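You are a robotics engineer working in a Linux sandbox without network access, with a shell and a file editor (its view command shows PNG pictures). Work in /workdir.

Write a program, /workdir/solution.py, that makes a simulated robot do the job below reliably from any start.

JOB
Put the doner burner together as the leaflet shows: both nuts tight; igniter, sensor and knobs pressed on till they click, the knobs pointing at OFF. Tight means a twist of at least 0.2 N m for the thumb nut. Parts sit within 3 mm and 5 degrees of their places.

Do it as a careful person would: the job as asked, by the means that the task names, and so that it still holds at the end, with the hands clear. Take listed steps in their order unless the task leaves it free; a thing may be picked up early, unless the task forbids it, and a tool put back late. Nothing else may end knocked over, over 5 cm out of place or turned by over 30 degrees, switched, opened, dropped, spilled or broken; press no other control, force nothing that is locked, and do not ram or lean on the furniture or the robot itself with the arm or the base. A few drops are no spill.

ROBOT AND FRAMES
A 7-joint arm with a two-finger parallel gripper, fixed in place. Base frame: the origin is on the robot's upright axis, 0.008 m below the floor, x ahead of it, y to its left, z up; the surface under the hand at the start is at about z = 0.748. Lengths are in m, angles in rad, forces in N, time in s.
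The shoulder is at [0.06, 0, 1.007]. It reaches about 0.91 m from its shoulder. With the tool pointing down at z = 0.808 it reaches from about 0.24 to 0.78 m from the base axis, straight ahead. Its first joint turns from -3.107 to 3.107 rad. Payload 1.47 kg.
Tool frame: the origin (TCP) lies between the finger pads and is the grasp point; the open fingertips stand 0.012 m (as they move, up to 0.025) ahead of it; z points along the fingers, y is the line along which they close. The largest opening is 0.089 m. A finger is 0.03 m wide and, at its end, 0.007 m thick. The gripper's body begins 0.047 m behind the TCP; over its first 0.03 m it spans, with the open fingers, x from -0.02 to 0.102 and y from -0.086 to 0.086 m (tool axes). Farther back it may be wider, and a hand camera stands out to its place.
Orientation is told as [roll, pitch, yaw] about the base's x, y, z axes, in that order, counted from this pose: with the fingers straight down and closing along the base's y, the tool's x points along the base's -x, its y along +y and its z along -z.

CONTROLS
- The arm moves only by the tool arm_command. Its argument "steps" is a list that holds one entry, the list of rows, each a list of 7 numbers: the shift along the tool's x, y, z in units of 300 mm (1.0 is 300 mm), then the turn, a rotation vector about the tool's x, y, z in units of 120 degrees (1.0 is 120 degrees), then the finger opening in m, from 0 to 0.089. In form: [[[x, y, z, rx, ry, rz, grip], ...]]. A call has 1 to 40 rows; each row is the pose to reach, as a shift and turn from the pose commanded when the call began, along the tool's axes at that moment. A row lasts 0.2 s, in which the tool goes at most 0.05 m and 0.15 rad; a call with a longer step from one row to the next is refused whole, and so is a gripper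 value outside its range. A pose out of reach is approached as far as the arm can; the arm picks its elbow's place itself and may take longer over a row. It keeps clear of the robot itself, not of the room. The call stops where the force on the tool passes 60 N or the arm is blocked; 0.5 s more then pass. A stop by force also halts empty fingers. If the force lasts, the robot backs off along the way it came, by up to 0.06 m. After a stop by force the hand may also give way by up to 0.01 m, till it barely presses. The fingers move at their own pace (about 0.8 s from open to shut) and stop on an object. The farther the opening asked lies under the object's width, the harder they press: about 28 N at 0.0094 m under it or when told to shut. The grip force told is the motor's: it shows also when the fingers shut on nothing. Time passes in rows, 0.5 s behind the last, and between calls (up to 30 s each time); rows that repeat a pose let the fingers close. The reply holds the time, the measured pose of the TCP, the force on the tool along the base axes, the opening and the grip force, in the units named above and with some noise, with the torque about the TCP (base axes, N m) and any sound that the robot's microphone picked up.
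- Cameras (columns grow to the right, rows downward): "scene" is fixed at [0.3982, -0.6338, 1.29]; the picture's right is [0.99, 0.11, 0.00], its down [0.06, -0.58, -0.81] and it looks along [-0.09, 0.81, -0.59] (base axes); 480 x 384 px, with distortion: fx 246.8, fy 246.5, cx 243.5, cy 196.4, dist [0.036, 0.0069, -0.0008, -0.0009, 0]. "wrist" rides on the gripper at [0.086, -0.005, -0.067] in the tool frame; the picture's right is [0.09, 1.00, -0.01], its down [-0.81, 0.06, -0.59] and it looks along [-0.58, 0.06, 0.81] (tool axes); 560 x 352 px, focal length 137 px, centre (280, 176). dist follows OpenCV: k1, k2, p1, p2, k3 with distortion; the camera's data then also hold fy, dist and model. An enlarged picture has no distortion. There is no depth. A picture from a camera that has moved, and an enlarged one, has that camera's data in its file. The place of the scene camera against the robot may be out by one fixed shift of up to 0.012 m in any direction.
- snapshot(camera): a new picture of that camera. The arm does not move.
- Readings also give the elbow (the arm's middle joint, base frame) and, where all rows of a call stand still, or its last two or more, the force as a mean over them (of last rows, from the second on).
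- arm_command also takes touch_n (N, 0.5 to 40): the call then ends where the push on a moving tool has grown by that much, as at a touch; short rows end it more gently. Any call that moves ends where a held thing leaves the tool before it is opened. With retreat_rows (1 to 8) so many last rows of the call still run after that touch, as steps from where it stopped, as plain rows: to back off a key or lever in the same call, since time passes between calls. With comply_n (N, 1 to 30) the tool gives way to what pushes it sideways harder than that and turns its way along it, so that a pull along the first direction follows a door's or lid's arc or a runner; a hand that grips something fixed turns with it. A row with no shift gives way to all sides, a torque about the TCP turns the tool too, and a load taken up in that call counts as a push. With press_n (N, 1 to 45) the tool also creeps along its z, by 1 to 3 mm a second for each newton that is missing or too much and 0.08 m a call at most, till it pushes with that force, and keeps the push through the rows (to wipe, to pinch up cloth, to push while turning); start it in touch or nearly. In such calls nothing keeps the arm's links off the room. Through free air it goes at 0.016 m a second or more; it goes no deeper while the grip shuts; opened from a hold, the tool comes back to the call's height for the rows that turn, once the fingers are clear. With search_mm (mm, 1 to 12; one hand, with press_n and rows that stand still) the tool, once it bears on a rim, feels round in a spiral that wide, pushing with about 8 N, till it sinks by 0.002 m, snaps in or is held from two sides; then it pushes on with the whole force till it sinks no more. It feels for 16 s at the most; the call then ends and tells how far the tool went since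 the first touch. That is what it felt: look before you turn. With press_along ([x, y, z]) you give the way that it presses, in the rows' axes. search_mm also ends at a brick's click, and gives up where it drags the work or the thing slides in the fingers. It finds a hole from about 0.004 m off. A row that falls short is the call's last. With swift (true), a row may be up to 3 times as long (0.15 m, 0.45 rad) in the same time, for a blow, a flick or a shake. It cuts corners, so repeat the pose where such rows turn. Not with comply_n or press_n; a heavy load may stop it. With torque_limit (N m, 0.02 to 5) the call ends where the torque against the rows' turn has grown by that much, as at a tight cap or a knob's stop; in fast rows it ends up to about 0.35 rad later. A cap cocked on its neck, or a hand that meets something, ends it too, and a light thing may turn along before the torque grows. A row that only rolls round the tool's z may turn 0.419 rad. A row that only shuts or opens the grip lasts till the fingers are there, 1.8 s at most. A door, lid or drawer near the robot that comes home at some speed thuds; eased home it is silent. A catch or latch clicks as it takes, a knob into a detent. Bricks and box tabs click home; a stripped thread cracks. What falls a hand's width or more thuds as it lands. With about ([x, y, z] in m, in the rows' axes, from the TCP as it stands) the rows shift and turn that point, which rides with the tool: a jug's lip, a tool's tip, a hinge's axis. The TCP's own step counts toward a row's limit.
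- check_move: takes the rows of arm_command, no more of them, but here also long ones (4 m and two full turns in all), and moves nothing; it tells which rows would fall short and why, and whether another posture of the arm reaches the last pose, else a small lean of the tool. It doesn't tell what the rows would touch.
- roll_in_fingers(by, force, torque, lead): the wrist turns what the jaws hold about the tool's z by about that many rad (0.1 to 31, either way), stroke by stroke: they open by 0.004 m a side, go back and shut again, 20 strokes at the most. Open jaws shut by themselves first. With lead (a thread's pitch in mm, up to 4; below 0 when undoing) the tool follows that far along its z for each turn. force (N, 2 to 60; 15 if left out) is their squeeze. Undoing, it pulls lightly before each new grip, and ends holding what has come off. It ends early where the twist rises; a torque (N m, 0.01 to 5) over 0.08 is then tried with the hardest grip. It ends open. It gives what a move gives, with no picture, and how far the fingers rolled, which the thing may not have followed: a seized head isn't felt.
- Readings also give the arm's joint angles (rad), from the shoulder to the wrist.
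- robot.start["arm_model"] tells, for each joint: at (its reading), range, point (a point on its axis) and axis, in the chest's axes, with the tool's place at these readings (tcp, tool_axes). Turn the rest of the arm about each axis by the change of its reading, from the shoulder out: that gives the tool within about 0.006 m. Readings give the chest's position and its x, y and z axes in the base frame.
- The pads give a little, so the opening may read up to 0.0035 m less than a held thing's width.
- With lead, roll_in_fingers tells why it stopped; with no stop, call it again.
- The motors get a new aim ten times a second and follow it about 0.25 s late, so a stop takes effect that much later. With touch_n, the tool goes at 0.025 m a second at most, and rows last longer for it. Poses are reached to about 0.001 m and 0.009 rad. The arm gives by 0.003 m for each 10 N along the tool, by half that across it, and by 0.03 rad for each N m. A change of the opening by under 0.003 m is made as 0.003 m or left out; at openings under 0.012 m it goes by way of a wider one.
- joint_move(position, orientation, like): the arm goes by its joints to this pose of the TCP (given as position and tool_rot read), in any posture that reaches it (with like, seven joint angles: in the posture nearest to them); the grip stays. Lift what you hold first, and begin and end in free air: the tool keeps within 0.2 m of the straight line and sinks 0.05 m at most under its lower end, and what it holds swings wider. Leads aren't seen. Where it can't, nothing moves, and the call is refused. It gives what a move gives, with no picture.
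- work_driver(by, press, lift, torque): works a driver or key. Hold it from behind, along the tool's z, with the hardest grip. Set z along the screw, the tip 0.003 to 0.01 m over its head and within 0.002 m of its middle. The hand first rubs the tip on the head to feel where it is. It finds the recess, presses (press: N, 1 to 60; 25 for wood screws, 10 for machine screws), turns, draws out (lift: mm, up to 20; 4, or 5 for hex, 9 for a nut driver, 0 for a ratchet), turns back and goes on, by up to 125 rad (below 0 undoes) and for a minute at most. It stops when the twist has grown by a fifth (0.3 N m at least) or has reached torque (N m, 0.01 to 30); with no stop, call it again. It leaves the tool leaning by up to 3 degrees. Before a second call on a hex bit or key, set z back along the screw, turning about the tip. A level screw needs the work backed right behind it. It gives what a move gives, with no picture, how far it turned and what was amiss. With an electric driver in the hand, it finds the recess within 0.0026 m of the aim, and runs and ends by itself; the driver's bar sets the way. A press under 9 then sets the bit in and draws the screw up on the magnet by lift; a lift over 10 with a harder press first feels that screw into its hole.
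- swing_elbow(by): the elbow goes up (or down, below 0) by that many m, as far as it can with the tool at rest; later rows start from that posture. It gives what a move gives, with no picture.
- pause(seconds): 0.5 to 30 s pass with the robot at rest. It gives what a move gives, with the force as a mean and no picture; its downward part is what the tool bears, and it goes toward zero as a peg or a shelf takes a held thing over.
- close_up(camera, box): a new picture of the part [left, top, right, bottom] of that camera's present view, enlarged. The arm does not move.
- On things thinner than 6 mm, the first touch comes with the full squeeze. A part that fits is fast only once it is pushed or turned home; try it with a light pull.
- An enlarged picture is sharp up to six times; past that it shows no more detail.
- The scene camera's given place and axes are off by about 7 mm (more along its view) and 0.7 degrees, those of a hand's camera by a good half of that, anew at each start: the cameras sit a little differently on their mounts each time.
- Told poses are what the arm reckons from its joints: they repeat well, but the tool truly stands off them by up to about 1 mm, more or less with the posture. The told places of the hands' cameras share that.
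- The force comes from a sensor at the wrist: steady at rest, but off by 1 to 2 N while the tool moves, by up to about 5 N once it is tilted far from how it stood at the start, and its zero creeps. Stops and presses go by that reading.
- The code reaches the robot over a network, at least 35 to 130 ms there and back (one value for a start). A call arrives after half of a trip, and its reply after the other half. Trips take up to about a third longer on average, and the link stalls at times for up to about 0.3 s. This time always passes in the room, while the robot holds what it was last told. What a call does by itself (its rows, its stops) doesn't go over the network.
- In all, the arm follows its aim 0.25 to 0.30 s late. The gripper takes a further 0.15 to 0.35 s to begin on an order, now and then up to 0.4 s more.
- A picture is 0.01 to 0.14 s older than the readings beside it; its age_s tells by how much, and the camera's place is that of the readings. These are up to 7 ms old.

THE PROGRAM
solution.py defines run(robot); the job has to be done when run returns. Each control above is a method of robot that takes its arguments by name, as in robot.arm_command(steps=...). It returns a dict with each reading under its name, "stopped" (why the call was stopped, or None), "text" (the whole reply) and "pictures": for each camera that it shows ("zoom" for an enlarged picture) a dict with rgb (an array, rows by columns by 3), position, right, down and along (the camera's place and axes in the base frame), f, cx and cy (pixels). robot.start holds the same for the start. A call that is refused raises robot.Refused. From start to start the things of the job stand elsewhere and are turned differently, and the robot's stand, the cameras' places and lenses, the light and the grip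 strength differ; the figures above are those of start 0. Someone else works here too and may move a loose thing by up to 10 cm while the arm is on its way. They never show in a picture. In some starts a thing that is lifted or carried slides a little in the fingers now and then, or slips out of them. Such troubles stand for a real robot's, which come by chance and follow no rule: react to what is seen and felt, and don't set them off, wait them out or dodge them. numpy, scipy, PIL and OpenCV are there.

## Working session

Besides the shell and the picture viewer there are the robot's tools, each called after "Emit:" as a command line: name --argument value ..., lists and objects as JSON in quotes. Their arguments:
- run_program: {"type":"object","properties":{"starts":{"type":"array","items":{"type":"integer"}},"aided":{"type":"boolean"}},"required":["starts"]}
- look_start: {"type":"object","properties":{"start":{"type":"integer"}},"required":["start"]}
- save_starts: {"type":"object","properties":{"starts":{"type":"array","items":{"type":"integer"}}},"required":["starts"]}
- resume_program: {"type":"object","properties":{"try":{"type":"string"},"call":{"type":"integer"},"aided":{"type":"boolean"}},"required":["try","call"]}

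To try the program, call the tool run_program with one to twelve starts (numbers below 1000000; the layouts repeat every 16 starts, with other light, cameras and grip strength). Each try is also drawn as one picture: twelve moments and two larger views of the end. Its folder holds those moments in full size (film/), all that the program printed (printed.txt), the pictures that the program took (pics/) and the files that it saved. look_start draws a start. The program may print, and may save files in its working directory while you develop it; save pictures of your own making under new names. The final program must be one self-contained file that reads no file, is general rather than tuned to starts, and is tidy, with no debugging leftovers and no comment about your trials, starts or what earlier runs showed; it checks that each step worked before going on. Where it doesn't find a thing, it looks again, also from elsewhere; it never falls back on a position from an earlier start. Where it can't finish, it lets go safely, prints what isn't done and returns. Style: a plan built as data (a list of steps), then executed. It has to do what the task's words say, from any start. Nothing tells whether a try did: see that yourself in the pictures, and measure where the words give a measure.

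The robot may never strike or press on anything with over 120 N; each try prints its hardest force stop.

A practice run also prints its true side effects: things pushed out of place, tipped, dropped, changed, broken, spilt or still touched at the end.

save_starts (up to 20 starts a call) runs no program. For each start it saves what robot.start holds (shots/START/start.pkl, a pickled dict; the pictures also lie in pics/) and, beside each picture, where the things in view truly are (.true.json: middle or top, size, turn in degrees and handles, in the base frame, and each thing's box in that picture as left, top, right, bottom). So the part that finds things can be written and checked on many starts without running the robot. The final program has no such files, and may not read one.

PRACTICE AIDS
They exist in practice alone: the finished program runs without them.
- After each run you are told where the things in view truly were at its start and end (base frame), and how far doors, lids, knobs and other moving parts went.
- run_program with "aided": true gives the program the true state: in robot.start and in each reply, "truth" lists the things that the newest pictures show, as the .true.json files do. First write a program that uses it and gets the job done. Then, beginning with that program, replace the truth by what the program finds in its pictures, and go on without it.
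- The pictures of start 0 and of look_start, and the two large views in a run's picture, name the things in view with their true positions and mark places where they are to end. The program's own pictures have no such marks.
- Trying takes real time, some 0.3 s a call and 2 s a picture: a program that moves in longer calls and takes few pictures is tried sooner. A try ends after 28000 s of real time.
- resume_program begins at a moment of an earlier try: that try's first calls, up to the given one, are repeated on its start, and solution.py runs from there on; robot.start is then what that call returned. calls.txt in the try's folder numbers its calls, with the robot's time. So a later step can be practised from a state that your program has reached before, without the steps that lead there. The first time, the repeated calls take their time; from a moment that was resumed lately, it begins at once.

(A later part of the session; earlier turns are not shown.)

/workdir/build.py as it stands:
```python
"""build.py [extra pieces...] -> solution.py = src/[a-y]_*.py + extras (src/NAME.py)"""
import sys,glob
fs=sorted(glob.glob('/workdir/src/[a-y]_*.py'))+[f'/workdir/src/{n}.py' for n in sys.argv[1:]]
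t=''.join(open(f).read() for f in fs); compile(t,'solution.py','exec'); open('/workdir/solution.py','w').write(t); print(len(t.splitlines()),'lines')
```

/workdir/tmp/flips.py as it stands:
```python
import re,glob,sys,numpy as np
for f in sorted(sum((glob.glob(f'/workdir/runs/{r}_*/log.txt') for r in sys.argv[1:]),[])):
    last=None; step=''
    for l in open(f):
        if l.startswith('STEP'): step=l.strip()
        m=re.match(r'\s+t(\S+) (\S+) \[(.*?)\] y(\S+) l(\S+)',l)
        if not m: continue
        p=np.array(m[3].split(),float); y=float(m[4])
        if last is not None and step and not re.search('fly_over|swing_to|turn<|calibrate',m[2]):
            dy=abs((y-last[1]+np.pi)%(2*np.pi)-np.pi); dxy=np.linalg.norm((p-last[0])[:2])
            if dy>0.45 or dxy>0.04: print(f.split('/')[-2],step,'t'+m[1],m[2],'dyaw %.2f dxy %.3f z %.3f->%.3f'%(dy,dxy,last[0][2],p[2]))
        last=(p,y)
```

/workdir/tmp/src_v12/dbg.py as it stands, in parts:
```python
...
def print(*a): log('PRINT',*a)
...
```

Emit:
run_program --starts '[319,314,312,104,106,120]' --aided false

```text
start 319: the program ran to its end; ended at 1629 s after 992 calls; force stops 0; side effects: none; picture: runs/049_start319/film.png
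truly, at the start (base frame, m): burner case middle [0.701, -0.066, 0.781], turned -80.0 degrees; burner tile middle [0.548, 0.196, 0.743], turned 69.0 degrees; burner tile middle [0.33, 0.118, 0.743], turned -14.0 degrees; burner tile middle [0.556, 0.43, 0.743], turned 60.0 degrees; burner tile middle [0.654, 0.291, 0.743], turned 158.0 degrees; burner guard middle [0.54, -0.052, 0.754], turned -94.0 degrees; spacer middle [0.522, -0.26, 0.747], turned 67.0 degrees; spacer middle [0.474, -0.363, 0.747], turned -80.0 degrees; thumb nut middle [0.467, -0.2, 0.744], turned 175.0 degrees; gas knob middle [0.579, -0.428, 0.758], turned -96.0 degrees; spark igniter middle [0.631, -0.462, 0.769], turned -47.0 degrees; thumb nut middle [0.363, -0.038, 0.744], turned -2.0 degrees; gas knob middle [0.351, -0.461, 0.75], turned -8.0 degrees; flame sensor middle [0.66, -0.424, 0.769], turned -137.0 degrees; parts board middle [0.609, -0.4, 0.747], turned -99.0 degrees
truly, at the end (base frame, m): burner case middle [0.701, -0.066, 0.781], turned -80.0 degrees; burner tile middle [0.727, -0.016, 0.786], turned -80.0 degrees; burner tile middle [0.714, 0.051, 0.786], turned -80.0 degrees; burner tile middle [0.739, -0.082, 0.786], turned -80.0 degrees; burner tile middle [0.751, -0.15, 0.786], turned 100.0 degrees; burner guard middle [0.733, -0.049, 0.805], turned -80.0 degrees; spacer middle [0.705, 0.107, 0.79], turned 91.0 degrees; thumb nut middle [0.76, -0.204, 0.815], turned -27.0 degrees; gas knob middle [0.642, 0.059, 0.798], turned -80.0 degrees; spark igniter middle [0.677, 0.011, 0.805], turned -10.0 degrees; thumb nut middle [0.704, 0.107, 0.815], turned 158.0 degrees; gas knob middle [0.686, -0.181, 0.798], turned -80.0 degrees; flame sensor middle [0.701, -0.124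, 0.805], turned -111.0 degrees; burner leaflet middle [0.944, -0.033, 0.867], turned -77.0 degrees; guard rest middle [0.531, -0.026, 0.743], turned -81.0 degrees; parts board middle [0.609, -0.4, 0.747], turned -99.0 degrees

start 314: the program ran to its end; ended at 1457 s after 919 calls; force stops 0; side effects: none; picture: runs/049_start314/film.png
truly, at the start (base frame, m): burner case middle [0.723, 0.026, 0.778], turned -85.0 degrees; burner tile middle [0.593, 0.542, 0.738], turned -160.0 degrees; burner tile middle [0.763, 0.371, 0.738], turned -91.0 degrees; burner tile middle [0.444, 0.381, 0.738], turned -8.0 degrees; burner tile middle [0.629, 0.341, 0.738], turned -35.0 degrees; burner guard middle [0.55, 0.078, 0.75], turned 83.0 degrees; spacer middle [0.503, -0.154, 0.743], turned -39.0 degrees; spacer middle [0.381, -0.31, 0.743], turned 161.0 degrees; thumb nut middle [0.759, -0.297, 0.739], turned -57.0 degrees; gas knob middle [0.624, -0.367, 0.754], turned -52.0 degrees; spark igniter middle [0.687, -0.37, 0.766], turned 158.0 degrees; thumb nut middle [0.594, -0.256, 0.747], turned -117.0 degrees; gas knob middle [0.549, -0.477, 0.746], turned 153.0 degrees; flame sensor middle [0.67, -0.305, 0.766], turned -55.0 degrees; guard rest middle [0.55, 0.078, 0.739], turned -97.0 degrees
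truly, at the end (base frame, m): burner case middle [0.723, 0.026, 0.778], turned -85.0 degrees; burner tile middle [0.768, -0.068, 0.784], turned 95.0 degrees; burner tile middle [0.761, 0.005, 0.784], turned 94.0 degrees; burner tile middle [0.756, 0.078, 0.784], turned 95.0 degrees; burner tile middle [0.75, 0.151, 0.784], turned 95.0 degrees; burner guard middle [0.759, 0.041, 0.804], turned -85.0 degrees; spacer middle [0.745, 0.21, 0.789], turned -19.0 degrees; thumb nut middle [0.745, 0.21, 0.816], turned 0.0 degrees; gas knob middle [0.695, -0.095, 0.797], turned -85.0 degrees; spark igniter middle [0.706, 0.11, 0.805], turned -168.0 degrees; thumb nut middle [0.772, -0.127, 0.816], turned -33.0 degrees; gas knob middle [0.674, 0.165, 0.797], turned -86.0 degrees; flame sensor middle [0.718, -0.035, 0.805], turned -39.0 degrees; burner leaflet middle [0.94, 0.042, 0.854], turned -87.0 degrees; guard rest middle [0.55, 0.078, 0.739], turned -97.0 degrees; parts board middle [0.606, -0.306, 0.743], turned -73.0 degrees

start 312: the program ran to its end; ended at 1642 s after 1050 calls; force stops 0; side effects: none; picture: runs/049_start312/film.png
truly, at the start (base frame, m): burner case middle [0.725, 0.194, 0.792], turned -73.0 degrees; burner tile middle [0.438, 0.471, 0.755], turned -44.0 degrees; burner tile middle [0.682, 0.459, 0.755], turned -125.0 degrees; burner tile middle [0.344, 0.226, 0.755], turned 30.0 degrees; burner tile middle [0.467, 0.629, 0.755], turned 122.0 degrees; burner guard middle [0.517, 0.262, 0.766], turned -96.0 degrees; spacer middle [0.523, -0.252, 0.76], turned 158.0 degrees; spacer middle [0.62, -0.015, 0.76], turned -13.0 degrees; thumb nut middle [0.744, -0.092, 0.764], turned -104.0 degrees; gas knob middle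 [0.55, -0.112, 0.763], turned -166.0 degrees; spark igniter middle [0.717, -0.154, 0.781], turned -49.0 degrees; thumb nut middle [0.835, -0.109, 0.756], turned -124.0 degrees; gas knob middle [0.627, -0.259, 0.77], turned 16.0 degrees; flame sensor middle [0.753, -0.22, 0.781], turned 95.0 degrees; guard rest middle [0.537, 0.266, 0.756], turned -86.0 degrees
truly, at the end (base frame, m): burner case middle [0.722, 0.193, 0.792], turned -73.0 degrees; burner tile middle [0.72, 0.31, 0.798], turned 108.0 degrees; burner tile middle [0.74, 0.246, 0.798], turned -73.0 degrees; burner tile middle [0.76, 0.182, 0.798], turned -73.0 degrees; burner tile middle [0.781, 0.117, 0.798], turned -73.0 degrees; burner guard middle [0.751, 0.214, 0.817], turned -73.0 degrees; spacer middle [0.705, 0.364, 0.802], turned 3.0 degrees; thumb nut middle [0.797, 0.065, 0.827], turned 177.0 degrees; gas knob middle [0.649, 0.309, 0.81], turned -73.0 degrees; spark igniter middle [0.689, 0.266, 0.817], turned -16.0 degrees; thumb nut middle [0.704, 0.363, 0.827], turned -142.0 degrees; gas knob middle [0.721, 0.079, 0.81], turned -72.0 degrees; flame sensor middle [0.729, 0.137, 0.817], turned 127.0 degrees; burner leaflet middle [0.94, 0.252, 0.873], turned -78.0 degrees; parts board middle [0.689, -0.153, 0.76], turned -85.0 degrees; guard rest middle [0.537, 0.266, 0.756], turned -86.0 degrees

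start 104: the program ran to its end; ended at 1582 s after 1013 calls; force stops 0; side effects: none; picture: runs/049_start104/film.png
truly, at the start (base frame, m): burner case middle [0.725, 0.194, 0.792], turned -73.0 degrees; burner tile middle [0.438, 0.471, 0.755], turned -44.0 degrees; burner tile middle [0.682, 0.459, 0.755], turned -125.0 degrees; burner tile middle [0.344, 0.226, 0.755], turned 30.0 degrees; burner tile middle [0.467, 0.629, 0.755], turned 122.0 degrees; burner guard middle [0.517, 0.262, 0.766], turned -96.0 degrees; spacer middle [0.523, -0.252, 0.76], turned 158.0 degrees; spacer middle [0.62, -0.015, 0.76], turned -13.0 degrees; gas knob middle [0.55, -0.112, 0.763], turned -166.0 degrees; gas knob middle [0.627, -0.259, 0.77], turned 16.0 degrees; guard rest middle [0.537, 0.266, 0.756], turned -86.0 degrees
truly, at the end (base frame, m): burner case middle [0.725, 0.194, 0.792], turned -73.0 degrees; burner tile middle [0.724, 0.312, 0.798], turned 107.0 degrees; burner tile middle [0.744, 0.247, 0.798], turned -74.0 degrees; burner tile middle [0.763, 0.182, 0.798], turned -73.0 degrees; burner tile middle [0.782, 0.118, 0.798], turned -74.0 degrees; burner guard middle [0.754, 0.215, 0.817], turned -73.0 degrees; spacer middle [0.709, 0.365, 0.802], turned -155.0 degrees; thumb nut middle [0.798, 0.065, 0.827], turned -173.0 degrees; gas knob middle [0.654, 0.311, 0.81], turned -73.0 degrees; spark igniter middle [0.693, 0.267, 0.817], turned -17.0 degrees; thumb nut middle [0.709, 0.365, 0.827], turned -141.0 degrees; gas knob middle [0.722, 0.08, 0.81], turned -73.0 degrees; flame sensor middle [0.731, 0.138, 0.817], turned 125.0 degrees; burner leaflet middle [0.94, 0.252, 0.873], turned -78.0 degrees; parts board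 middle [0.689, -0.153, 0.76], turned -85.0 degrees; guard rest middle [0.537, 0.266, 0.756], turned -86.0 degrees

start 106: the program ran to its end; ended at 1404 s after 924 calls; force stops 0; side effects: none; picture: runs/049_start106/film.png
truly, at the start (base frame, m): burner case middle [0.723, 0.026, 0.778], turned -85.0 degrees; burner tile middle [0.593, 0.542, 0.738], turned -160.0 degrees; burner tile middle [0.763, 0.371, 0.738], turned -91.0 degrees; burner tile middle [0.444, 0.381, 0.738], turned -8.0 degrees; burner tile middle [0.629, 0.341, 0.738], turned -35.0 degrees; burner guard middle [0.55, 0.078, 0.75], turned 83.0 degrees; spacer middle [0.503, -0.154, 0.743], turned -39.0 degrees; spacer middle [0.381, -0.31, 0.743], turned 161.0 degrees; thumb nut middle [0.759, -0.297, 0.739], turned -57.0 degrees; gas knob middle [0.624, -0.367, 0.754], turned -52.0 degrees; spark igniter middle [0.687, -0.37, 0.766], turned 158.0 degrees; thumb nut middle [0.594, -0.256, 0.747], turned -117.0 degrees; gas knob middle [0.549, -0.477, 0.746], turned 153.0 degrees; flame sensor middle [0.67, -0.305, 0.766], turned -55.0 degrees; guard rest middle [0.55, 0.078, 0.739], turned -97.0 degrees
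truly, at the end (base frame, m): burner case middle [0.723, 0.026, 0.778], turned -85.0 degrees; burner tile middle [0.761, 0.004, 0.784], turned 95.0 degrees; burner tile middle [0.756, 0.078, 0.784], turned -85.0 degrees; burner tile middle [0.75, 0.151, 0.784], turned 95.0 degrees; burner tile middle [0.767, -0.068, 0.784], turned -86.0 degrees; burner guard middle [0.758, 0.04, 0.804], turned -85.0 degrees; spacer middle [0.745, 0.209, 0.789], turned -153.0 degrees; thumb nut middle [0.745, 0.21, 0.816], turned 3.0 degrees; gas knob middle [0.674, 0.165, 0.797], turned -85.0 degrees; spark igniter middle [0.706, 0.11, 0.805], turned -167.0 degrees; thumb nut middle [0.772, -0.127, 0.816], turned -91.0 degrees; gas knob middle [0.695, -0.095, 0.797], turned -85.0 degrees; flame sensor middle [0.718, -0.035, 0.805], turned -36.0 degrees; burner leaflet middle [0.94, 0.042, 0.854], turned -87.0 degrees; guard rest middle [0.55, 0.077, 0.739], turned -97.0 degrees; parts board middle [0.606, -0.306, 0.743], turned -73.0 degrees

start 120: the program ran to its end; ended at 1623 s after 1034 calls; force stops 0; side effects: none; picture: runs/049_start120/film.png
truly, at the start (base frame, m): burner case middle [0.725, 0.194, 0.792], turned -73.0 degrees; burner tile middle [0.438, 0.471, 0.755], turned -44.0 degrees; burner tile middle [0.682, 0.459, 0.755], turned -125.0 degrees; burner tile middle [0.344, 0.226, 0.755], turned 30.0 degrees; burner tile middle [0.467, 0.629, 0.755], turned 122.0 degrees; burner guard middle [0.517, 0.262, 0.766], turned -96.0 degrees; spacer middle [0.523, -0.252, 0.76], turned 158.0 degrees; spacer middle [0.62, -0.015, 0.76], turned -13.0 degrees; thumb nut middle [0.744, -0.092, 0.764], turned -104.0 degrees; gas knob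 middle [0.55, -0.112, 0.763], turned -166.0 degrees; spark igniter middle [0.717, -0.154, 0.781], turned -49.0 degrees; thumb nut middle [0.835, -0.109, 0.756], turned -124.0 degrees; gas knob middle [0.627, -0.259, 0.77], turned 16.0 degrees; flame sensor middle [0.753, -0.22, 0.781], turned 95.0 degrees; parts board middle [0.689, -0.153, 0.76], turned -85.0 degrees
truly, at the end (base frame, m): burner case middle [0.724, 0.194, 0.792], turned -73.0 degrees; burner tile middle [0.724, 0.312, 0.798], turned 107.0 degrees; burner tile middle [0.744, 0.247, 0.798], turned -73.0 degrees; burner tile middle [0.763, 0.183, 0.798], turned -73.0 degrees; burner tile middle [0.782, 0.118, 0.798], turned -73.0 degrees; burner guard middle [0.754, 0.215, 0.817], turned -73.0 degrees; spacer middle [0.709, 0.365, 0.802], turned -155.0 degrees; thumb nut middle [0.798, 0.066, 0.827], turned -169.0 degrees; gas knob middle [0.653, 0.311, 0.81], turned -73.0 degrees; spark igniter middle [0.693, 0.267, 0.817], turned -14.0 degrees; thumb nut middle [0.709, 0.365, 0.827], turned -137.0 degrees; gas knob middle [0.722, 0.08, 0.81], turned -73.0 degrees; flame sensor middle [0.731, 0.138, 0.817], turned 123.0 degrees; burner leaflet middle [0.94, 0.252, 0.873], turned -78.0 degrees; parts board middle [0.689, -0.153, 0.76], turned -85.0 degrees; guard rest middle [0.537, 0.266, 0.756], turned -86.0 degrees
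```

```bash
cd /workdir; ./sm 049; python3 tmp/flips.py 049
```

```text
== /workdir/runs/049_start104 13 steps
PRINT The burner is put together.
TTTTTTTTTTTTTTFT
== /workdir/runs/049_start106 13 steps
  SETDOWN tile
PRINT The burner is put together.
TTTTTTTTTTTTTTTT
== /workdir/runs/049_start120 14 steps
PRINT spacer 1: the fingers did not get hold of the spacer
PRINT The burner is put together.
TTTTTTTTTTTTTFFF
== /workdir/runs/049_start312 15 steps
PRINT igniter: the arm was stopped (stopped in row 4: the held thing left the tool; the commanded pose is now the measured one)
PRINT nut 2: the fingers did not get hold of the nut
PRINT The burner is put together.
TTTTTTFFTTTTTTTF
== /workdir/runs/049_start314 14 steps
  SETDOWN tile
PRINT spacer 1: the spacer is no longer where it was
PRINT The burner is put together.
TTTTTTTTTTTTTTTF
== /workdir/runs/049_start319 13 steps
PRINT The burner is put together.
TTTTTTTTTTTTTFFT
```

```bash
cd /workdir && python3 build.py && md5sum solution.py
```

```text
2125 lines
532d3080c9a8d928219d921d3ebb2816  solution.py
```

Emit:
run_program --starts '[324,325,326,327,328,329,330,331,332,333,334,335]' --aided false

```text
start 324: the program ran to its end; ended at 1552 s after 990 calls; force stops 0; side effects: none; picture: runs/050_start324/film.png
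truly, at the start (base frame, m): burner case middle [0.678, 0.143, 0.788], turned -88.0 degrees; burner tile middle [0.71, 0.514, 0.75], turned -97.0 degrees; burner tile middle [0.426, 0.462, 0.75], turned -149.0 degrees; burner tile middle [0.568, 0.521, 0.75], turned -44.0 degrees; burner tile middle [0.345, 0.214, 0.75], turned -25.0 degrees; burner guard middle [0.498, 0.119, 0.759], turned 105.0 degrees; spacer middle [0.441, 0.007, 0.754], turned -97.0 degrees; spacer middle [0.367, -0.063, 0.754], turned -54.0 degrees; thumb nut middle [0.724, -0.133, 0.758], turned -93.0 degrees; gas knob middle [0.64, -0.244, 0.765], turned -57.0 degrees; spark igniter middle [0.64, -0.31, 0.777], turned -4.0 degrees; thumb nut middle [0.43, -0.144, 0.75], turned 124.0 degrees; gas knob middle [0.556, -0.414, 0.757], turned -156.0 degrees; flame sensor middle [0.689, -0.231, 0.777], turned 18.0 degrees; parts board middle [0.641, -0.208, 0.754], turned -101.0 degrees; guard rest middle [0.521, 0.13, 0.75], turned -77.0 degrees
truly, at the end (base frame, m): burner case middle [0.677, 0.144, 0.788], turned -87.0 degrees; burner tile middle [0.714, 0.123, 0.794], turned -87.0 degrees; burner tile middle [0.717, 0.052, 0.794], turned -87.0 degrees; burner tile middle [0.71, 0.192, 0.794], turned -87.0 degrees; burner tile middle [0.707, 0.264, 0.794], turned 93.0 degrees; burner guard middle [0.712, 0.158, 0.813], turned 93.0 degrees; spacer middle [0.704, 0.321, 0.798], turned -94.0 degrees; thumb nut middle [0.72, -0.006, 0.825], turned 127.0 degrees; gas knob middle [0.634, 0.28, 0.807], turned -87.0 degrees; spark igniter middle [0.663, 0.226, 0.814], turned 29.0 degrees; thumb nut middle [0.703, 0.321, 0.825], turned -4.0 degrees; gas knob middle [0.646, 0.028, 0.807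], turned -87.0 degrees; flame sensor middle [0.67, 0.085, 0.814], turned 37.0 degrees; guard rest middle [0.521, 0.13, 0.75], turned -77.0 degrees; burner leaflet middle [0.944, 0.074, 0.886], turned -90.0 degrees; parts board middle [0.641, -0.208, 0.754], turned -101.0 degrees
The burner is put together.

start 325: the program ran to its end; ended at 1439 s after 888 calls; force stops 0; side effects: none; picture: runs/050_start325/film.png
truly, at the start (base frame, m): burner case middle [0.63, -0.271, 0.786], turned -106.0 degrees; burner tile middle [0.742, 0.105, 0.748], turned 71.0 degrees; burner tile middle [0.41, -0.015, 0.748], turned -47.0 degrees; burner tile middle [0.708, 0.006, 0.748], turned -10.0 degrees; burner tile middle [0.511, -0.026, 0.748], turned -50.0 degrees; burner guard middle [0.453, -0.285, 0.759], turned 54.0 degrees; spacer middle [0.492, -0.518, 0.76], turned 146.0 degrees; spacer middle [0.426, -0.727, 0.753], turned -8.0 degrees; thumb nut middle [0.612, -0.51, 0.749], turned 66.0 degrees; gas knob middle [0.279, -0.405, 0.756], turned -144.0 degrees; spark igniter middle [0.472, -0.615, 0.774], turned 153.0 degrees; thumb nut middle [0.431, -0.489, 0.757], turned -10.0 degrees; gas knob middle [0.304, -0.657, 0.756], turned 108.0 degrees; guard rest middle [0.443, -0.277, 0.749], turned -106.0 degrees; parts board middle [0.455, -0.591, 0.753], turned -108.0 degrees
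truly, at the end (base frame, m): burner case middle [0.629, -0.27, 0.786], turned -106.0 degrees; burner tile middle [0.655, -0.3, 0.791], turned -106.0 degrees; burner tile middle [0.692, -0.17, 0.791], turned 74.0 degrees; burner tile middle [0.636, -0.366, 0.791], turned -106.0 degrees; burner tile middle [0.673, -0.236, 0.791], turned -106.0 degrees; burner guard middle [0.665, -0.267, 0.81], turned -106.0 degrees; spacer middle [0.708, -0.118, 0.795], turned 51.0 degrees; thumb nut middle [0.621, -0.419, 0.82], turned 28.0 degrees; gas knob middle [0.565, -0.366, 0.803], turned -106.0 degrees; spark igniter middle [0.641, -0.191, 0.81], turned -162.0 degrees; thumb nut middle [0.708, -0.117, 0.82], turned -35.0 degrees; gas knob middle [0.632, -0.133, 0.803], turned -106.0 degrees; flame sensor middle [0.604, -0.321, 0.81], turned -72.0 degrees; guard rest middle [0.443, -0.278, 0.749], turned -106.0 degrees; burner leaflet middle [0.879, -0.374, 0.868], turned -117.0 degrees; parts board middle [0.455, -0.591, 0.753], turned -108.0 degrees
The burner is put together.

start 326: the program ran to its end; ended at 1453 s after 907 calls; force stops 0; side effects: none; picture: runs/050_start326/film.png
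truly, at the start (base frame, m): burner case middle [0.678, 0.138, 0.793], turned -80.0 degrees; burner tile middle [0.605, 0.526, 0.753], turned 151.0 degrees; burner tile middle [0.594, 0.443, 0.753], turned -33.0 degrees; burner tile middle [0.513, 0.38, 0.753], turned -2.0 degrees; burner tile middle [0.378, 0.187, 0.753], turned -12.0 degrees; burner guard middle [0.474, 0.124, 0.764], turned 87.0 degrees; spacer middle [0.493, -0.129, 0.766], turned -79.0 degrees; spacer middle [0.74, -0.291, 0.757], turned -171.0 degrees; thumb nut middle [0.482, -0.213, 0.761], turned -171.0 degrees; gas knob middle [0.548, -0.21, 0.769], turned 32.0 degrees; spark igniter middle [0.625, -0.23, 0.781], turned 138.0 degrees; thumb nut middle [0.322, -0.283, 0.753], turned 114.0 degrees; gas knob middle [0.581, -0.324, 0.769], turned -35.0 degrees; flame sensor middle [0.61, -0.303, 0.781], turned 61.0 degrees; guard rest middle [0.487, 0.114, 0.753], turned -80.0 degrees
truly, at the end (base frame, m): burner case middle [0.678, 0.138, 0.793], turned -80.0 degrees; burner tile middle [0.693, 0.265, 0.799], turned -80.0 degrees; burner tile middle [0.73, 0.048, 0.799], turned -80.0 degrees; burner tile middle [0.718, 0.12, 0.799], turned 100.0 degrees; burner tile middle [0.706, 0.192, 0.799], turned 100.0 degrees; burner guard middle [0.712, 0.156, 0.819], turned 100.0 degrees; spacer middle [0.684, 0.323, 0.803], turned -148.0 degrees; thumb nut middle [0.74, -0.011, 0.83], turned -170.0 degrees; gas knob middle [0.66, 0.015, 0.812], turned -81.0 degrees; spark igniter middle [0.653, 0.22, 0.82], turned -167.0 degrees; thumb nut middle [0.683, 0.323, 0.83], turned 158.0 degrees; gas knob middle [0.617, 0.272, 0.812], turned -80.0 degrees; flame sensor middle [0.677, 0.076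, 0.82], turned 41.0 degrees; guard rest middle [0.487, 0.114, 0.753], turned -80.0 degrees; burner leaflet middle [0.913, 0.234, 0.888], turned -82.0 degrees; parts board middle [0.566, -0.227, 0.757], turned -73.0 degrees
The burner is put together.

start 327: the program ran to its end; ended at 1597 s after 1020 calls; force stops 0; side effects: none; picture: runs/050_start327/film.png
truly, at the start (base frame, m): burner case middle [0.656, 0.205, 0.791], turned -84.0 degrees; burner tile middle [0.473, 0.682, 0.754], turned 43.0 degrees; burner tile middle [0.709, 0.5, 0.754], turned -161.0 degrees; burner tile middle [0.31, 0.418, 0.754], turned -37.0 degrees; burner tile middle [0.547, 0.479, 0.754], turned -9.0 degrees; burner guard middle [0.507, 0.182, 0.767], turned -91.0 degrees; spacer middle [0.644, -0.034, 0.759], turned -124.0 degrees; thumb nut middle [0.408, -0.205, 0.755], turned 69.0 degrees; gas knob middle [0.491, -0.183, 0.761], turned -140.0 degrees; thumb nut middle [0.42, 0.116, 0.755], turned 6.0 degrees; gas knob middle [0.64, -0.231, 0.769], turned -50.0 degrees; parts board middle [0.62, -0.175, 0.759], turned -65.0 degrees; guard rest middle [0.499, 0.172, 0.756], turned -69.0 degrees
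truly, at the end (base frame, m): burner case middle [0.656, 0.205, 0.791], turned -84.0 degrees; burner tile middle [0.699, 0.121, 0.796], turned 96.0 degrees; burner tile middle [0.684, 0.253, 0.796], turned -84.0 degrees; burner tile middle [0.691, 0.186, 0.796], turned -83.0 degrees; burner tile middle [0.677, 0.32, 0.796], turned 97.0 degrees; burner guard middle [0.688, 0.22, 0.815], turned -84.0 degrees; spacer middle [0.671, 0.374, 0.801], turned 50.0 degrees; thumb nut middle [0.705, 0.066, 0.825], turned -51.0 degrees; gas knob middle [0.634, 0.094, 0.808], turned -84.0 degrees; spark igniter middle [0.638, 0.282, 0.815], turned 61.0 degrees; thumb nut middle [0.67, 0.374, 0.825], turned 114.0 degrees; gas knob middle [0.607, 0.331, 0.808], turned -84.0 degrees; flame sensor middle [0.652, 0.149, 0.815], turned 116.0 degrees; guard rest middle [0.499, 0.172, 0.756], turned -69.0 degrees; burner leaflet middle [0.895, 0.182, 0.891], turned -76.0 degrees; parts board middle [0.62, -0.175, 0.759], turned -65.0 degrees
nut 1: the arm was stopped (stopped in row 4: the held thing left the tool; the commanded pose is now the measured one)
nut 1: the arm was stopped (stopped in row 30: the held thing left the tool; the commanded pose is now the measured one)
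knob 1: the fingers did not get hold of the knob
knob 1: the arm was stopped (stopped in row 4: the held thing left the tool; the commanded pose is now the measured one)
The burner is put together.

start 328: the program ran to its end; ended at 1665 s after 1056 calls; force stops 0; side effects: none; picture: runs/050_start328/film.png
truly, at the start (base frame, m): burner case middle [0.725, 0.194, 0.792], turned -73.0 degrees; burner tile middle [0.438, 0.471, 0.755], turned -44.0 degrees; burner tile middle [0.682, 0.459, 0.755], turned -125.0 degrees; burner tile middle [0.344, 0.226, 0.755], turned 30.0 degrees; burner tile middle [0.467, 0.629, 0.755], turned 122.0 degrees; burner guard middle [0.517, 0.262, 0.766], turned -96.0 degrees; spacer middle [0.523, -0.252, 0.76], turned 158.0 degrees; spacer middle [0.62, -0.015, 0.76], turned -13.0 degrees; thumb nut middle [0.744, -0.092, 0.764], turned -104.0 degrees; gas knob middle [0.55, -0.112, 0.763], turned -166.0 degrees; spark igniter middle [0.717, -0.154, 0.781], turned -49.0 degrees; thumb nut middle [0.835, -0.109, 0.756], turned -124.0 degrees; gas knob middle [0.627, -0.259, 0.77], turned 16.0 degrees; flame sensor middle [0.753, -0.22, 0.781], turned 95.0 degrees; guard rest middle [0.537, 0.266, 0.756], turned -86.0 degrees; parts board middle [0.689, -0.153, 0.76], turned -85.0 degrees
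truly, at the end (base frame, m): burner case middle [0.722, 0.193, 0.792], turned -72.0 degrees; burner tile middle [0.721, 0.31, 0.798], turned 108.0 degrees; burner tile middle [0.781, 0.118, 0.798], turned 107.0 degrees; burner tile middle [0.74, 0.247, 0.798], turned 108.0 degrees; burner tile middle [0.761, 0.182, 0.798], turned -72.0 degrees; burner guard middle [0.752, 0.214, 0.817], turned -72.0 degrees; spacer middle [0.704, 0.364, 0.802], turned 4.0 degrees; thumb nut middle [0.704, 0.363, 0.827], turned -139.0 degrees; gas knob middle [0.649, 0.309, 0.81], turned -73.0 degrees; spark igniter middle [0.689, 0.266, 0.817], turned -16.0 degrees; thumb nut middle [0.798, 0.065, 0.827], turned -174.0 degrees; gas knob middle [0.722, 0.079, 0.81], turned -73.0 degrees; flame sensor middle [0.73, 0.137, 0.817], turned 126.0 degrees; burner leaflet middle [0.94, 0.252, 0.873], turned -78.0 degrees; parts board middle [0.689, -0.153, 0.76], turned -85.0 degrees; guard rest middle [0.537, 0.267, 0.756], turned -86.0 degrees
tile 2: the fingers did not get hold of the tile
The burner is put together.

start 329: the program ran to its end; ended at 1429 s after 943 calls; force stops 0; side effects: none; picture: runs/050_start329/film.png
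truly, at the start (base frame, m): burner case middle [0.709, 0.038, 0.793], turned -92.0 degrees; burner tile middle [0.519, 0.399, 0.755], turned 79.0 degrees; burner tile middle [0.385, 0.11, 0.755], turned 13.0 degrees; burner tile middle [0.511, 0.263, 0.755], turned 142.0 degrees; burner tile middle [0.629, 0.404, 0.755], turned -86.0 degrees; burner guard middle [0.535, 0.022, 0.767], turned 113.0 degrees; spacer middle [0.439, -0.005, 0.76], turned 130.0 degrees; spacer middle [0.724, -0.378, 0.76], turned -22.0 degrees; thumb nut middle [0.753, -0.258, 0.756], turned 45.0 degrees; gas knob middle [0.516, -0.254, 0.77], turned -168.0 degrees; spark igniter middle [0.595, -0.392, 0.782], turned -113.0 degrees; thumb nut middle [0.489, -0.012, 0.756], turned 118.0 degrees; gas knob middle [0.62, -0.462, 0.763], turned -117.0 degrees; flame sensor middle [0.597, -0.299, 0.782], turned 80.0 degrees; guard rest middle [0.554, 0.027, 0.756], turned -80.0 degrees; parts board middle [0.538, -0.302, 0.76], turned -71.0 degrees
truly, at the end (base frame, m): burner case middle [0.709, 0.039, 0.793], turned -92.0 degrees; burner tile middle [0.741, -0.055, 0.799], turned -92.0 degrees; burner tile middle [0.746, 0.084, 0.799], turned 88.0 degrees; burner tile middle [0.748, 0.154, 0.799], turned -92.0 degrees; burner tile middle [0.744, 0.015, 0.799], turned -92.0 degrees; burner guard middle [0.745, 0.049, 0.818], turned -92.0 degrees; spacer middle [0.751, 0.21, 0.803], turned 127.0 degrees; thumb nut middle [0.739, -0.112, 0.829], turned -167.0 degrees; gas knob middle [0.678, 0.176, 0.811], turned -92.0 degrees; spark igniter middle [0.702, 0.12, 0.819], turned -69.0 degrees; thumb nut middle [0.75, 0.21, 0.829], turned -116.0 degrees; gas knob middle [0.67, -0.072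, 0.811], turned -92.0 degrees; flame sensor middle [0.697, -0.019, 0.819], turned 103.0 degrees; guard rest middle [0.554, 0.027, 0.756], turned -80.0 degrees; burner leaflet middle [0.961, 0.111, 0.876], turned -72.0 degrees; parts board middle [0.538, -0.302, 0.76], turned -71.0 degrees
The burner is put together.

start 330: the program ran to its end; ended at 1509 s after 984 calls; force stops 0; side effects: none; picture: runs/050_start330/film.png
truly, at the start (base frame, m): burner case middle [0.723, 0.026, 0.778], turned -85.0 degrees; burner tile middle [0.593, 0.542, 0.738], turned -160.0 degrees; burner tile middle [0.763, 0.371, 0.738], turned -91.0 degrees; burner tile middle [0.444, 0.381, 0.738], turned -8.0 degrees; burner tile middle [0.629, 0.341, 0.738], turned -35.0 degrees; burner guard middle [0.55, 0.078, 0.75], turned 83.0 degrees; spacer middle [0.503, -0.154, 0.743], turned -39.0 degrees; spacer middle [0.381, -0.31, 0.743], turned 161.0 degrees; thumb nut middle [0.759, -0.297, 0.739], turned -57.0 degrees; gas knob middle [0.624, -0.367, 0.754], turned -52.0 degrees; spark igniter middle [0.687, -0.37, 0.766], turned 158.0 degrees; thumb nut middle [0.594, -0.256, 0.747], turned -117.0 degrees; gas knob middle [0.549, -0.477, 0.746], turned 153.0 degrees; flame sensor middle [0.67, -0.305, 0.766], turned -55.0 degrees; parts board middle [0.606, -0.306, 0.743], turned -73.0 degrees; guard rest middle [0.55, 0.078, 0.739], turned -97.0 degrees
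truly, at the end (base frame, m): burner case middle [0.723, 0.026, 0.778], turned -85.0 degrees; burner tile middle [0.762, 0.006, 0.784], turned 95.0 degrees; burner tile middle [0.75, 0.151, 0.784], turned -85.0 degrees; burner tile middle [0.755, 0.078, 0.784], turned 95.0 degrees; burner tile middle [0.767, -0.069, 0.784], turned -85.0 degrees; burner guard middle [0.759, 0.042, 0.804], turned -85.0 degrees; spacer middle [0.745, 0.21, 0.789], turned -150.0 degrees; thumb nut middle [0.745, 0.21, 0.816], turned 9.0 degrees; gas knob middle [0.674, 0.165, 0.797], turned -86.0 degrees; spark igniter middle [0.706, 0.11, 0.805], turned -168.0 degrees; thumb nut middle [0.772, -0.127, 0.816], turned -21.0 degrees; gas knob middle [0.695, -0.095, 0.797], turned -85.0 degrees; flame sensor middle [0.717, -0.035, 0.805], turned -35.0 degrees; burner leaflet middle [0.94, 0.042, 0.854], turned -87.0 degrees; guard rest middle [0.55, 0.078, 0.739], turned -97.0 degrees; parts board middle [0.606, -0.306, 0.743], turned -73.0 degrees
The burner is put together.

start 331: the program ran to its end; ended at 1506 s after 942 calls; force stops 0; side effects: none; picture: runs/050_start331/film.png
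truly, at the start (base frame, m): burner case middle [0.649, 0.099, 0.777], turned -64.0 degrees; burner tile middle [0.355, 0.44, 0.738], turned -44.0 degrees; burner tile middle [0.754, 0.421, 0.738], turned -36.0 degrees; burner tile middle [0.659, 0.355, 0.738], turned 155.0 degrees; burner tile middle [0.531, 0.398, 0.738], turned -7.0 degrees; burner guard middle [0.456, 0.095, 0.75], turned 103.0 degrees; spacer middle [0.527, -0.105, 0.742], turned -84.0 degrees; spacer middle [0.528, -0.393, 0.742], turned -148.0 degrees; thumb nut middle [0.463, -0.45, 0.738], turned 146.0 degrees; gas knob middle [0.344, -0.25, 0.745], turned 162.0 degrees; spark igniter middle [0.694, -0.357, 0.765], turned 56.0 degrees; thumb nut middle [0.421, -0.386, 0.738], turned -51.0 degrees; gas knob middle [0.631, -0.373, 0.753], turned -22.0 degrees; flame sensor middle [0.719, -0.375, 0.765], turned -119.0 degrees; guard rest middle [0.442, 0.118, 0.738], turned -72.0 degrees
truly, at the end (base frame, m): burner case middle [0.649, 0.099, 0.777], turned -64.0 degrees; burner tile middle [0.659, 0.159, 0.783], turned 116.0 degrees; burner tile middle [0.691, 0.094, 0.783], turned 116.0 degrees; burner tile middle [0.723, 0.029, 0.783], turned 116.0 degrees; burner tile middle [0.628, 0.222, 0.783], turned -64.0 degrees; burner guard middle [0.675, 0.127, 0.803], turned -64.0 degrees; spacer middle [0.602, 0.276, 0.787], turned -78.0 degrees; thumb nut middle [0.602, 0.275, 0.814], turned 151.0 degrees; gas knob middle [0.667, -0.022, 0.796], turned -63.0 degrees; spark igniter middle [0.602, 0.17, 0.803], turned 94.0 degrees; thumb nut middle [0.749, -0.024, 0.814], turned -80.0 degrees; gas knob middle [0.553, 0.208, 0.796], turned -63.0 degrees; flame sensor middle [0.666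, 0.041, 0.803], turned -78.0 degrees; burner leaflet middle [0.938, 0.05, 0.863], turned -86.0 degrees; guard rest middle [0.442, 0.118, 0.738], turned -72.0 degrees; parts board middle [0.648, -0.333, 0.742], turned -55.0 degrees
The burner is put together.

start 332: the program ran to its end; ended at 1636 s after 1014 calls; force stops 0; side effects: none; picture: runs/050_start332/film.png
truly, at the start (base frame, m): burner case middle [0.698, -0.09, 0.784], turned -84.0 degrees; burner tile middle [0.637, 0.158, 0.744], turned 86.0 degrees; burner tile middle [0.709, 0.232, 0.744], turned -52.0 degrees; burner tile middle [0.634, 0.283, 0.744], turned 135.0 degrees; burner tile middle [0.336, 0.062, 0.744], turned 71.0 degrees; burner guard middle [0.516, -0.097, 0.756], turned 88.0 degrees; spacer middle [0.462, -0.196, 0.749], turned 55.0 degrees; spacer middle [0.454, -0.275, 0.749], turned 105.0 degrees; thumb nut middle [0.729, -0.359, 0.745], turned 96.0 degrees; gas knob middle [0.501, -0.425, 0.761], turned -119.0 degrees; spark igniter middle [0.609, -0.474, 0.773], turned -102.0 degrees; thumb nut middle [0.438, -0.353, 0.745], turned -79.0 degrees; gas knob middle [0.4, -0.479, 0.752], turned 93.0 degrees; flame sensor middle [0.574, -0.551, 0.773], turned 1.0 degrees
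truly, at the end (base frame, m): burner case middle [0.698, -0.09, 0.784], turned -84.0 degrees; burner tile middle [0.744, -0.184, 0.79], turned -85.0 degrees; burner tile middle [0.723, 0.034, 0.79], turned -84.0 degrees; burner tile middle [0.736, -0.11, 0.79], turned 95.0 degrees; burner tile middle [0.73, -0.038, 0.79], turned -84.0 degrees; burner guard middle [0.734, -0.073, 0.81], turned 96.0 degrees; spacer middle [0.717, 0.093, 0.795], turned 119.0 degrees; thumb nut middle [0.717, 0.093, 0.822], turned 43.0 degrees; gas knob middle [0.672, -0.211, 0.803], turned -85.0 degrees; spark igniter middle [0.68, -0.007, 0.811], turned -52.0 degrees; thumb nut middle [0.749, -0.242, 0.822], turned 164.0 degrees; gas knob middle [0.647, 0.048, 0.803], turned -85.0 degrees; flame sensor middle [0.694, -0.151, 0.811], turned 37.0 degrees; burner leaflet middle [0.943, -0.122, 0.874], turned -92.0 degrees; guard rest middle [0.533, -0.085, 0.745], turned -89.0 degrees; parts board middle [0.555, -0.45, 0.749], turned -94.0 degrees
knob 2: the arm was stopped (stopped in row 7: the held thing left the tool; the commanded pose is now the measured one)
The burner is put together.

start 333: the program ran to its end; ended at 1614 s after 996 calls; force stops 0; side effects: none; picture: runs/050_start333/film.png
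truly, at the start (base frame, m): burner case middle [0.655, 0.205, 0.785], turned -90.0 degrees; burner tile middle [0.421, 0.466, 0.746], turned -171.0 degrees; burner tile middle [0.314, 0.566, 0.746], turned 135.0 degrees; burner tile middle [0.365, 0.213, 0.746], turned -49.0 degrees; burner tile middle [0.615, 0.531, 0.746], turned -48.0 degrees; burner guard middle [0.508, 0.222, 0.758], turned -94.0 degrees; spacer middle [0.505, -0.354, 0.75], turned 18.0 degrees; spacer middle [0.703, -0.069, 0.75], turned 68.0 degrees; thumb nut middle [0.592, -0.1, 0.755], turned -152.0 degrees; gas knob middle [0.463, -0.175, 0.754], turned -159.0 degrees; spark igniter middle [0.679, -0.228, 0.774], turned -115.0 degrees; thumb nut middle [0.86, -0.068, 0.746], turned -86.0 degrees; gas knob middle [0.591, -0.356, 0.754], turned -97.0 degrees; flame sensor middle [0.645, -0.177, 0.774], turned 49.0 degrees; guard rest middle [0.514, 0.216, 0.747], turned -86.0 degrees
truly, at the end (base frame, m): burner case middle [0.655, 0.205, 0.785], turned -90.0 degrees; burner tile middle [0.69, 0.326, 0.791], turned -90.0 degrees; burner tile middle [0.691, 0.111, 0.791], turned 90.0 degrees; burner tile middle [0.691, 0.182, 0.791], turned 90.0 degrees; burner tile middle [0.691, 0.254, 0.791], turned 90.0 degrees; burner guard middle [0.69, 0.217, 0.811], turned -90.0 degrees; spacer middle [0.69, 0.385, 0.796], turned 113.0 degrees; spacer middle [0.691, 0.052, 0.796], turned 68.0 degrees; thumb nut middle [0.69, 0.051, 0.822], turned -124.0 degrees; gas knob middle [0.618, 0.089, 0.804], turned -90.0 degrees; spark igniter middle [0.644, 0.29, 0.812], turned -52.0 degrees; thumb nut middle [0.691, 0.384, 0.822], turned -19.0 degrees; gas knob middle [0.618, 0.346, 0.804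], turned -90.0 degrees; flame sensor middle [0.644, 0.146, 0.812], turned 94.0 degrees; guard rest middle [0.514, 0.216, 0.747], turned -86.0 degrees; parts board middle [0.618, -0.161, 0.75], turned -61.0 degrees
nut 1: the arm was stopped (stopped in row 8: the held thing left the tool; the commanded pose is now the measured one)
knob 1: the knob is no longer where it was
The burner is put together.

start 334: the program ran to its end; ended at 1463 s after 912 calls; force stops 0; side effects: none; picture: runs/050_start334/film.png
truly, at the start (base frame, m): burner case middle [0.7, 0.169, 0.791], turned -72.0 degrees; burner tile middle [0.561, 0.454, 0.752], turned 101.0 degrees; burner tile middle [0.298, 0.396, 0.752], turned 51.0 degrees; burner tile middle [0.543, 0.586, 0.752], turned 178.0 degrees; burner tile middle [0.777, 0.412, 0.752], turned 78.0 degrees; burner guard middle [0.492, 0.218, 0.763], turned 89.0 degrees; spacer middle [0.758, -0.152, 0.756], turned 15.0 degrees; spacer middle [0.503, -0.281, 0.756], turned -125.0 degrees; thumb nut middle [0.835, -0.163, 0.752], turned 84.0 degrees; gas knob middle [0.562, -0.266, 0.768], turned -37.0 degrees; spark igniter middle [0.651, -0.299, 0.779], turned 148.0 degrees; thumb nut middle [0.392, -0.25, 0.752], turned 177.0 degrees; gas knob middle [0.494, -0.343, 0.76], turned 7.0 degrees; flame sensor middle [0.65, -0.239, 0.779], turned -3.0 degrees; parts board middle [0.61, -0.238, 0.756], turned -94.0 degrees; guard rest middle [0.492, 0.218, 0.752], turned -91.0 degrees
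truly, at the end (base frame, m): burner case middle [0.695, 0.167, 0.791], turned -74.0 degrees; burner tile middle [0.696, 0.291, 0.796], turned 106.0 degrees; burner tile middle [0.735, 0.155, 0.796], turned -74.0 degrees; burner tile middle [0.716, 0.223, 0.796], turned -74.0 degrees; burner tile middle [0.755, 0.087, 0.796], turned -74.0 degrees; burner guard middle [0.725, 0.188, 0.816], turned -74.0 degrees; spacer middle [0.68, 0.346, 0.801], turned 38.0 degrees; thumb nut middle [0.77, 0.032, 0.827], turned 32.0 degrees; gas knob middle [0.691, 0.047, 0.809], turned -74.0 degrees; spark igniter middle [0.662, 0.244, 0.817], turned -177.0 degrees; thumb nut middle [0.68, 0.345, 0.827], turned 166.0 degrees; gas knob middle [0.621, 0.29, 0.809], turned -74.0 degrees; flame sensor middle [0.701, 0.108, 0.817], turned 13.0 degrees; burner leaflet middle [0.944, 0.126, 0.877], turned -90.0 degrees; guard rest middle [0.492, 0.218, 0.752], turned -91.0 degrees; parts board middle [0.61, -0.238, 0.756], turned -94.0 degrees
The burner is put together.

start 335: the program ran to its end; ended at 1505 s after 948 calls; force stops 0; side effects: none; picture: runs/050_start335/film.png
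truly, at the start (base frame, m): burner case middle [0.701, -0.066, 0.781], turned -80.0 degrees; burner tile middle [0.548, 0.196, 0.743], turned 69.0 degrees; burner tile middle [0.33, 0.118, 0.743], turned -14.0 degrees; burner tile middle [0.556, 0.43, 0.743], turned 60.0 degrees; burner tile middle [0.654, 0.291, 0.743], turned 158.0 degrees; burner guard middle [0.54, -0.052, 0.754], turned -94.0 degrees; spacer middle [0.522, -0.26, 0.747], turned 67.0 degrees; spacer middle [0.474, -0.363, 0.747], turned -80.0 degrees; thumb nut middle [0.467, -0.2, 0.744], turned 175.0 degrees; gas knob middle [0.579, -0.428, 0.758], turned -96.0 degrees; spark igniter middle [0.631, -0.462, 0.769], turned -47.0 degrees; thumb nut middle [0.363, -0.038, 0.744], turned -2.0 degrees; gas knob middle [0.351, -0.461, 0.75], turned -8.0 degrees; flame sensor middle [0.66, -0.424, 0.769], turned -137.0 degrees; parts board middle [0.609, -0.4, 0.747], turned -99.0 degrees; guard rest middle [0.531, -0.027, 0.743], turned -81.0 degrees
truly, at the end (base frame, m): burner case middle [0.699, -0.069, 0.781], turned -80.0 degrees; burner tile middle [0.75, -0.152, 0.786], turned -80.0 degrees; burner tile middle [0.725, -0.018, 0.786], turned -79.0 degrees; burner tile middle [0.712, 0.049, 0.786], turned -80.0 degrees; burner tile middle [0.737, -0.084, 0.786], turned 100.0 degrees; burner guard middle [0.73, -0.05, 0.805], turned -79.0 degrees; spacer middle [0.702, 0.104, 0.79], turned 76.0 degrees; thumb nut middle [0.759, -0.206, 0.815], turned -25.0 degrees; gas knob middle [0.64, 0.056, 0.798], turned -80.0 degrees; spark igniter middle [0.675, 0.008, 0.805], turned -10.0 degrees; thumb nut middle [0.702, 0.104, 0.815], turned 160.0 degrees; gas knob middle [0.685, -0.184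, 0.798], turned -80.0 degrees; flame sensor middle [0.7, -0.126, 0.805], turned -109.0 degrees; burner leaflet middle [0.944, -0.033, 0.867], turned -77.0 degrees; guard rest middle [0.531, -0.026, 0.743], turned -81.0 degrees; parts board middle [0.609, -0.4, 0.747], turned -99.0 degrees
The burner is put together.
```

```bash
cd /workdir; ls runs/050_start324 runs/050_start324/film; python3 -c "
import cv2
im=cv2.imread('runs/050_start324/film.png'); print(im.shape)"; for d in runs/050_*; do echo -n "$d snaps: "; grep -c -i "snap" $d/calls.txt; done; sed -n 1,6p runs/050_start324/calls.txt
```

```text
runs/050_start324:
calls.txt
film
film.png
pics
printed.txt
solution.py

runs/050_start324/film:
00_0s.png
01_46s.png
02_94s.png
03_164s.png
04_259s.png
05_361s.png
06_551s.png
07_755s.png
08_933s.png
09_1092s.png
10_1349s.png
11_1552s.png
(1000, 1280, 3)
runs/050_start324 snaps: 1
runs/050_start325 snaps: 1
runs/050_start326 snaps: 1
runs/050_start327 snaps: 1
runs/050_start328 snaps: 1
runs/050_start329 snaps: 1
runs/050_start330 snaps: 1
runs/050_start331 snaps: 1
runs/050_start332 snaps: 1
runs/050_start333 snaps: 1
runs/050_start334 snaps: 1
runs/050_start335 snaps: 1
1 0.0 s snapshot
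2 3.3 s joint_move
3 4.7 s joint_move
4 6.8 s joint_move
5 7.9 s pause
6 8.0 s close_up
```

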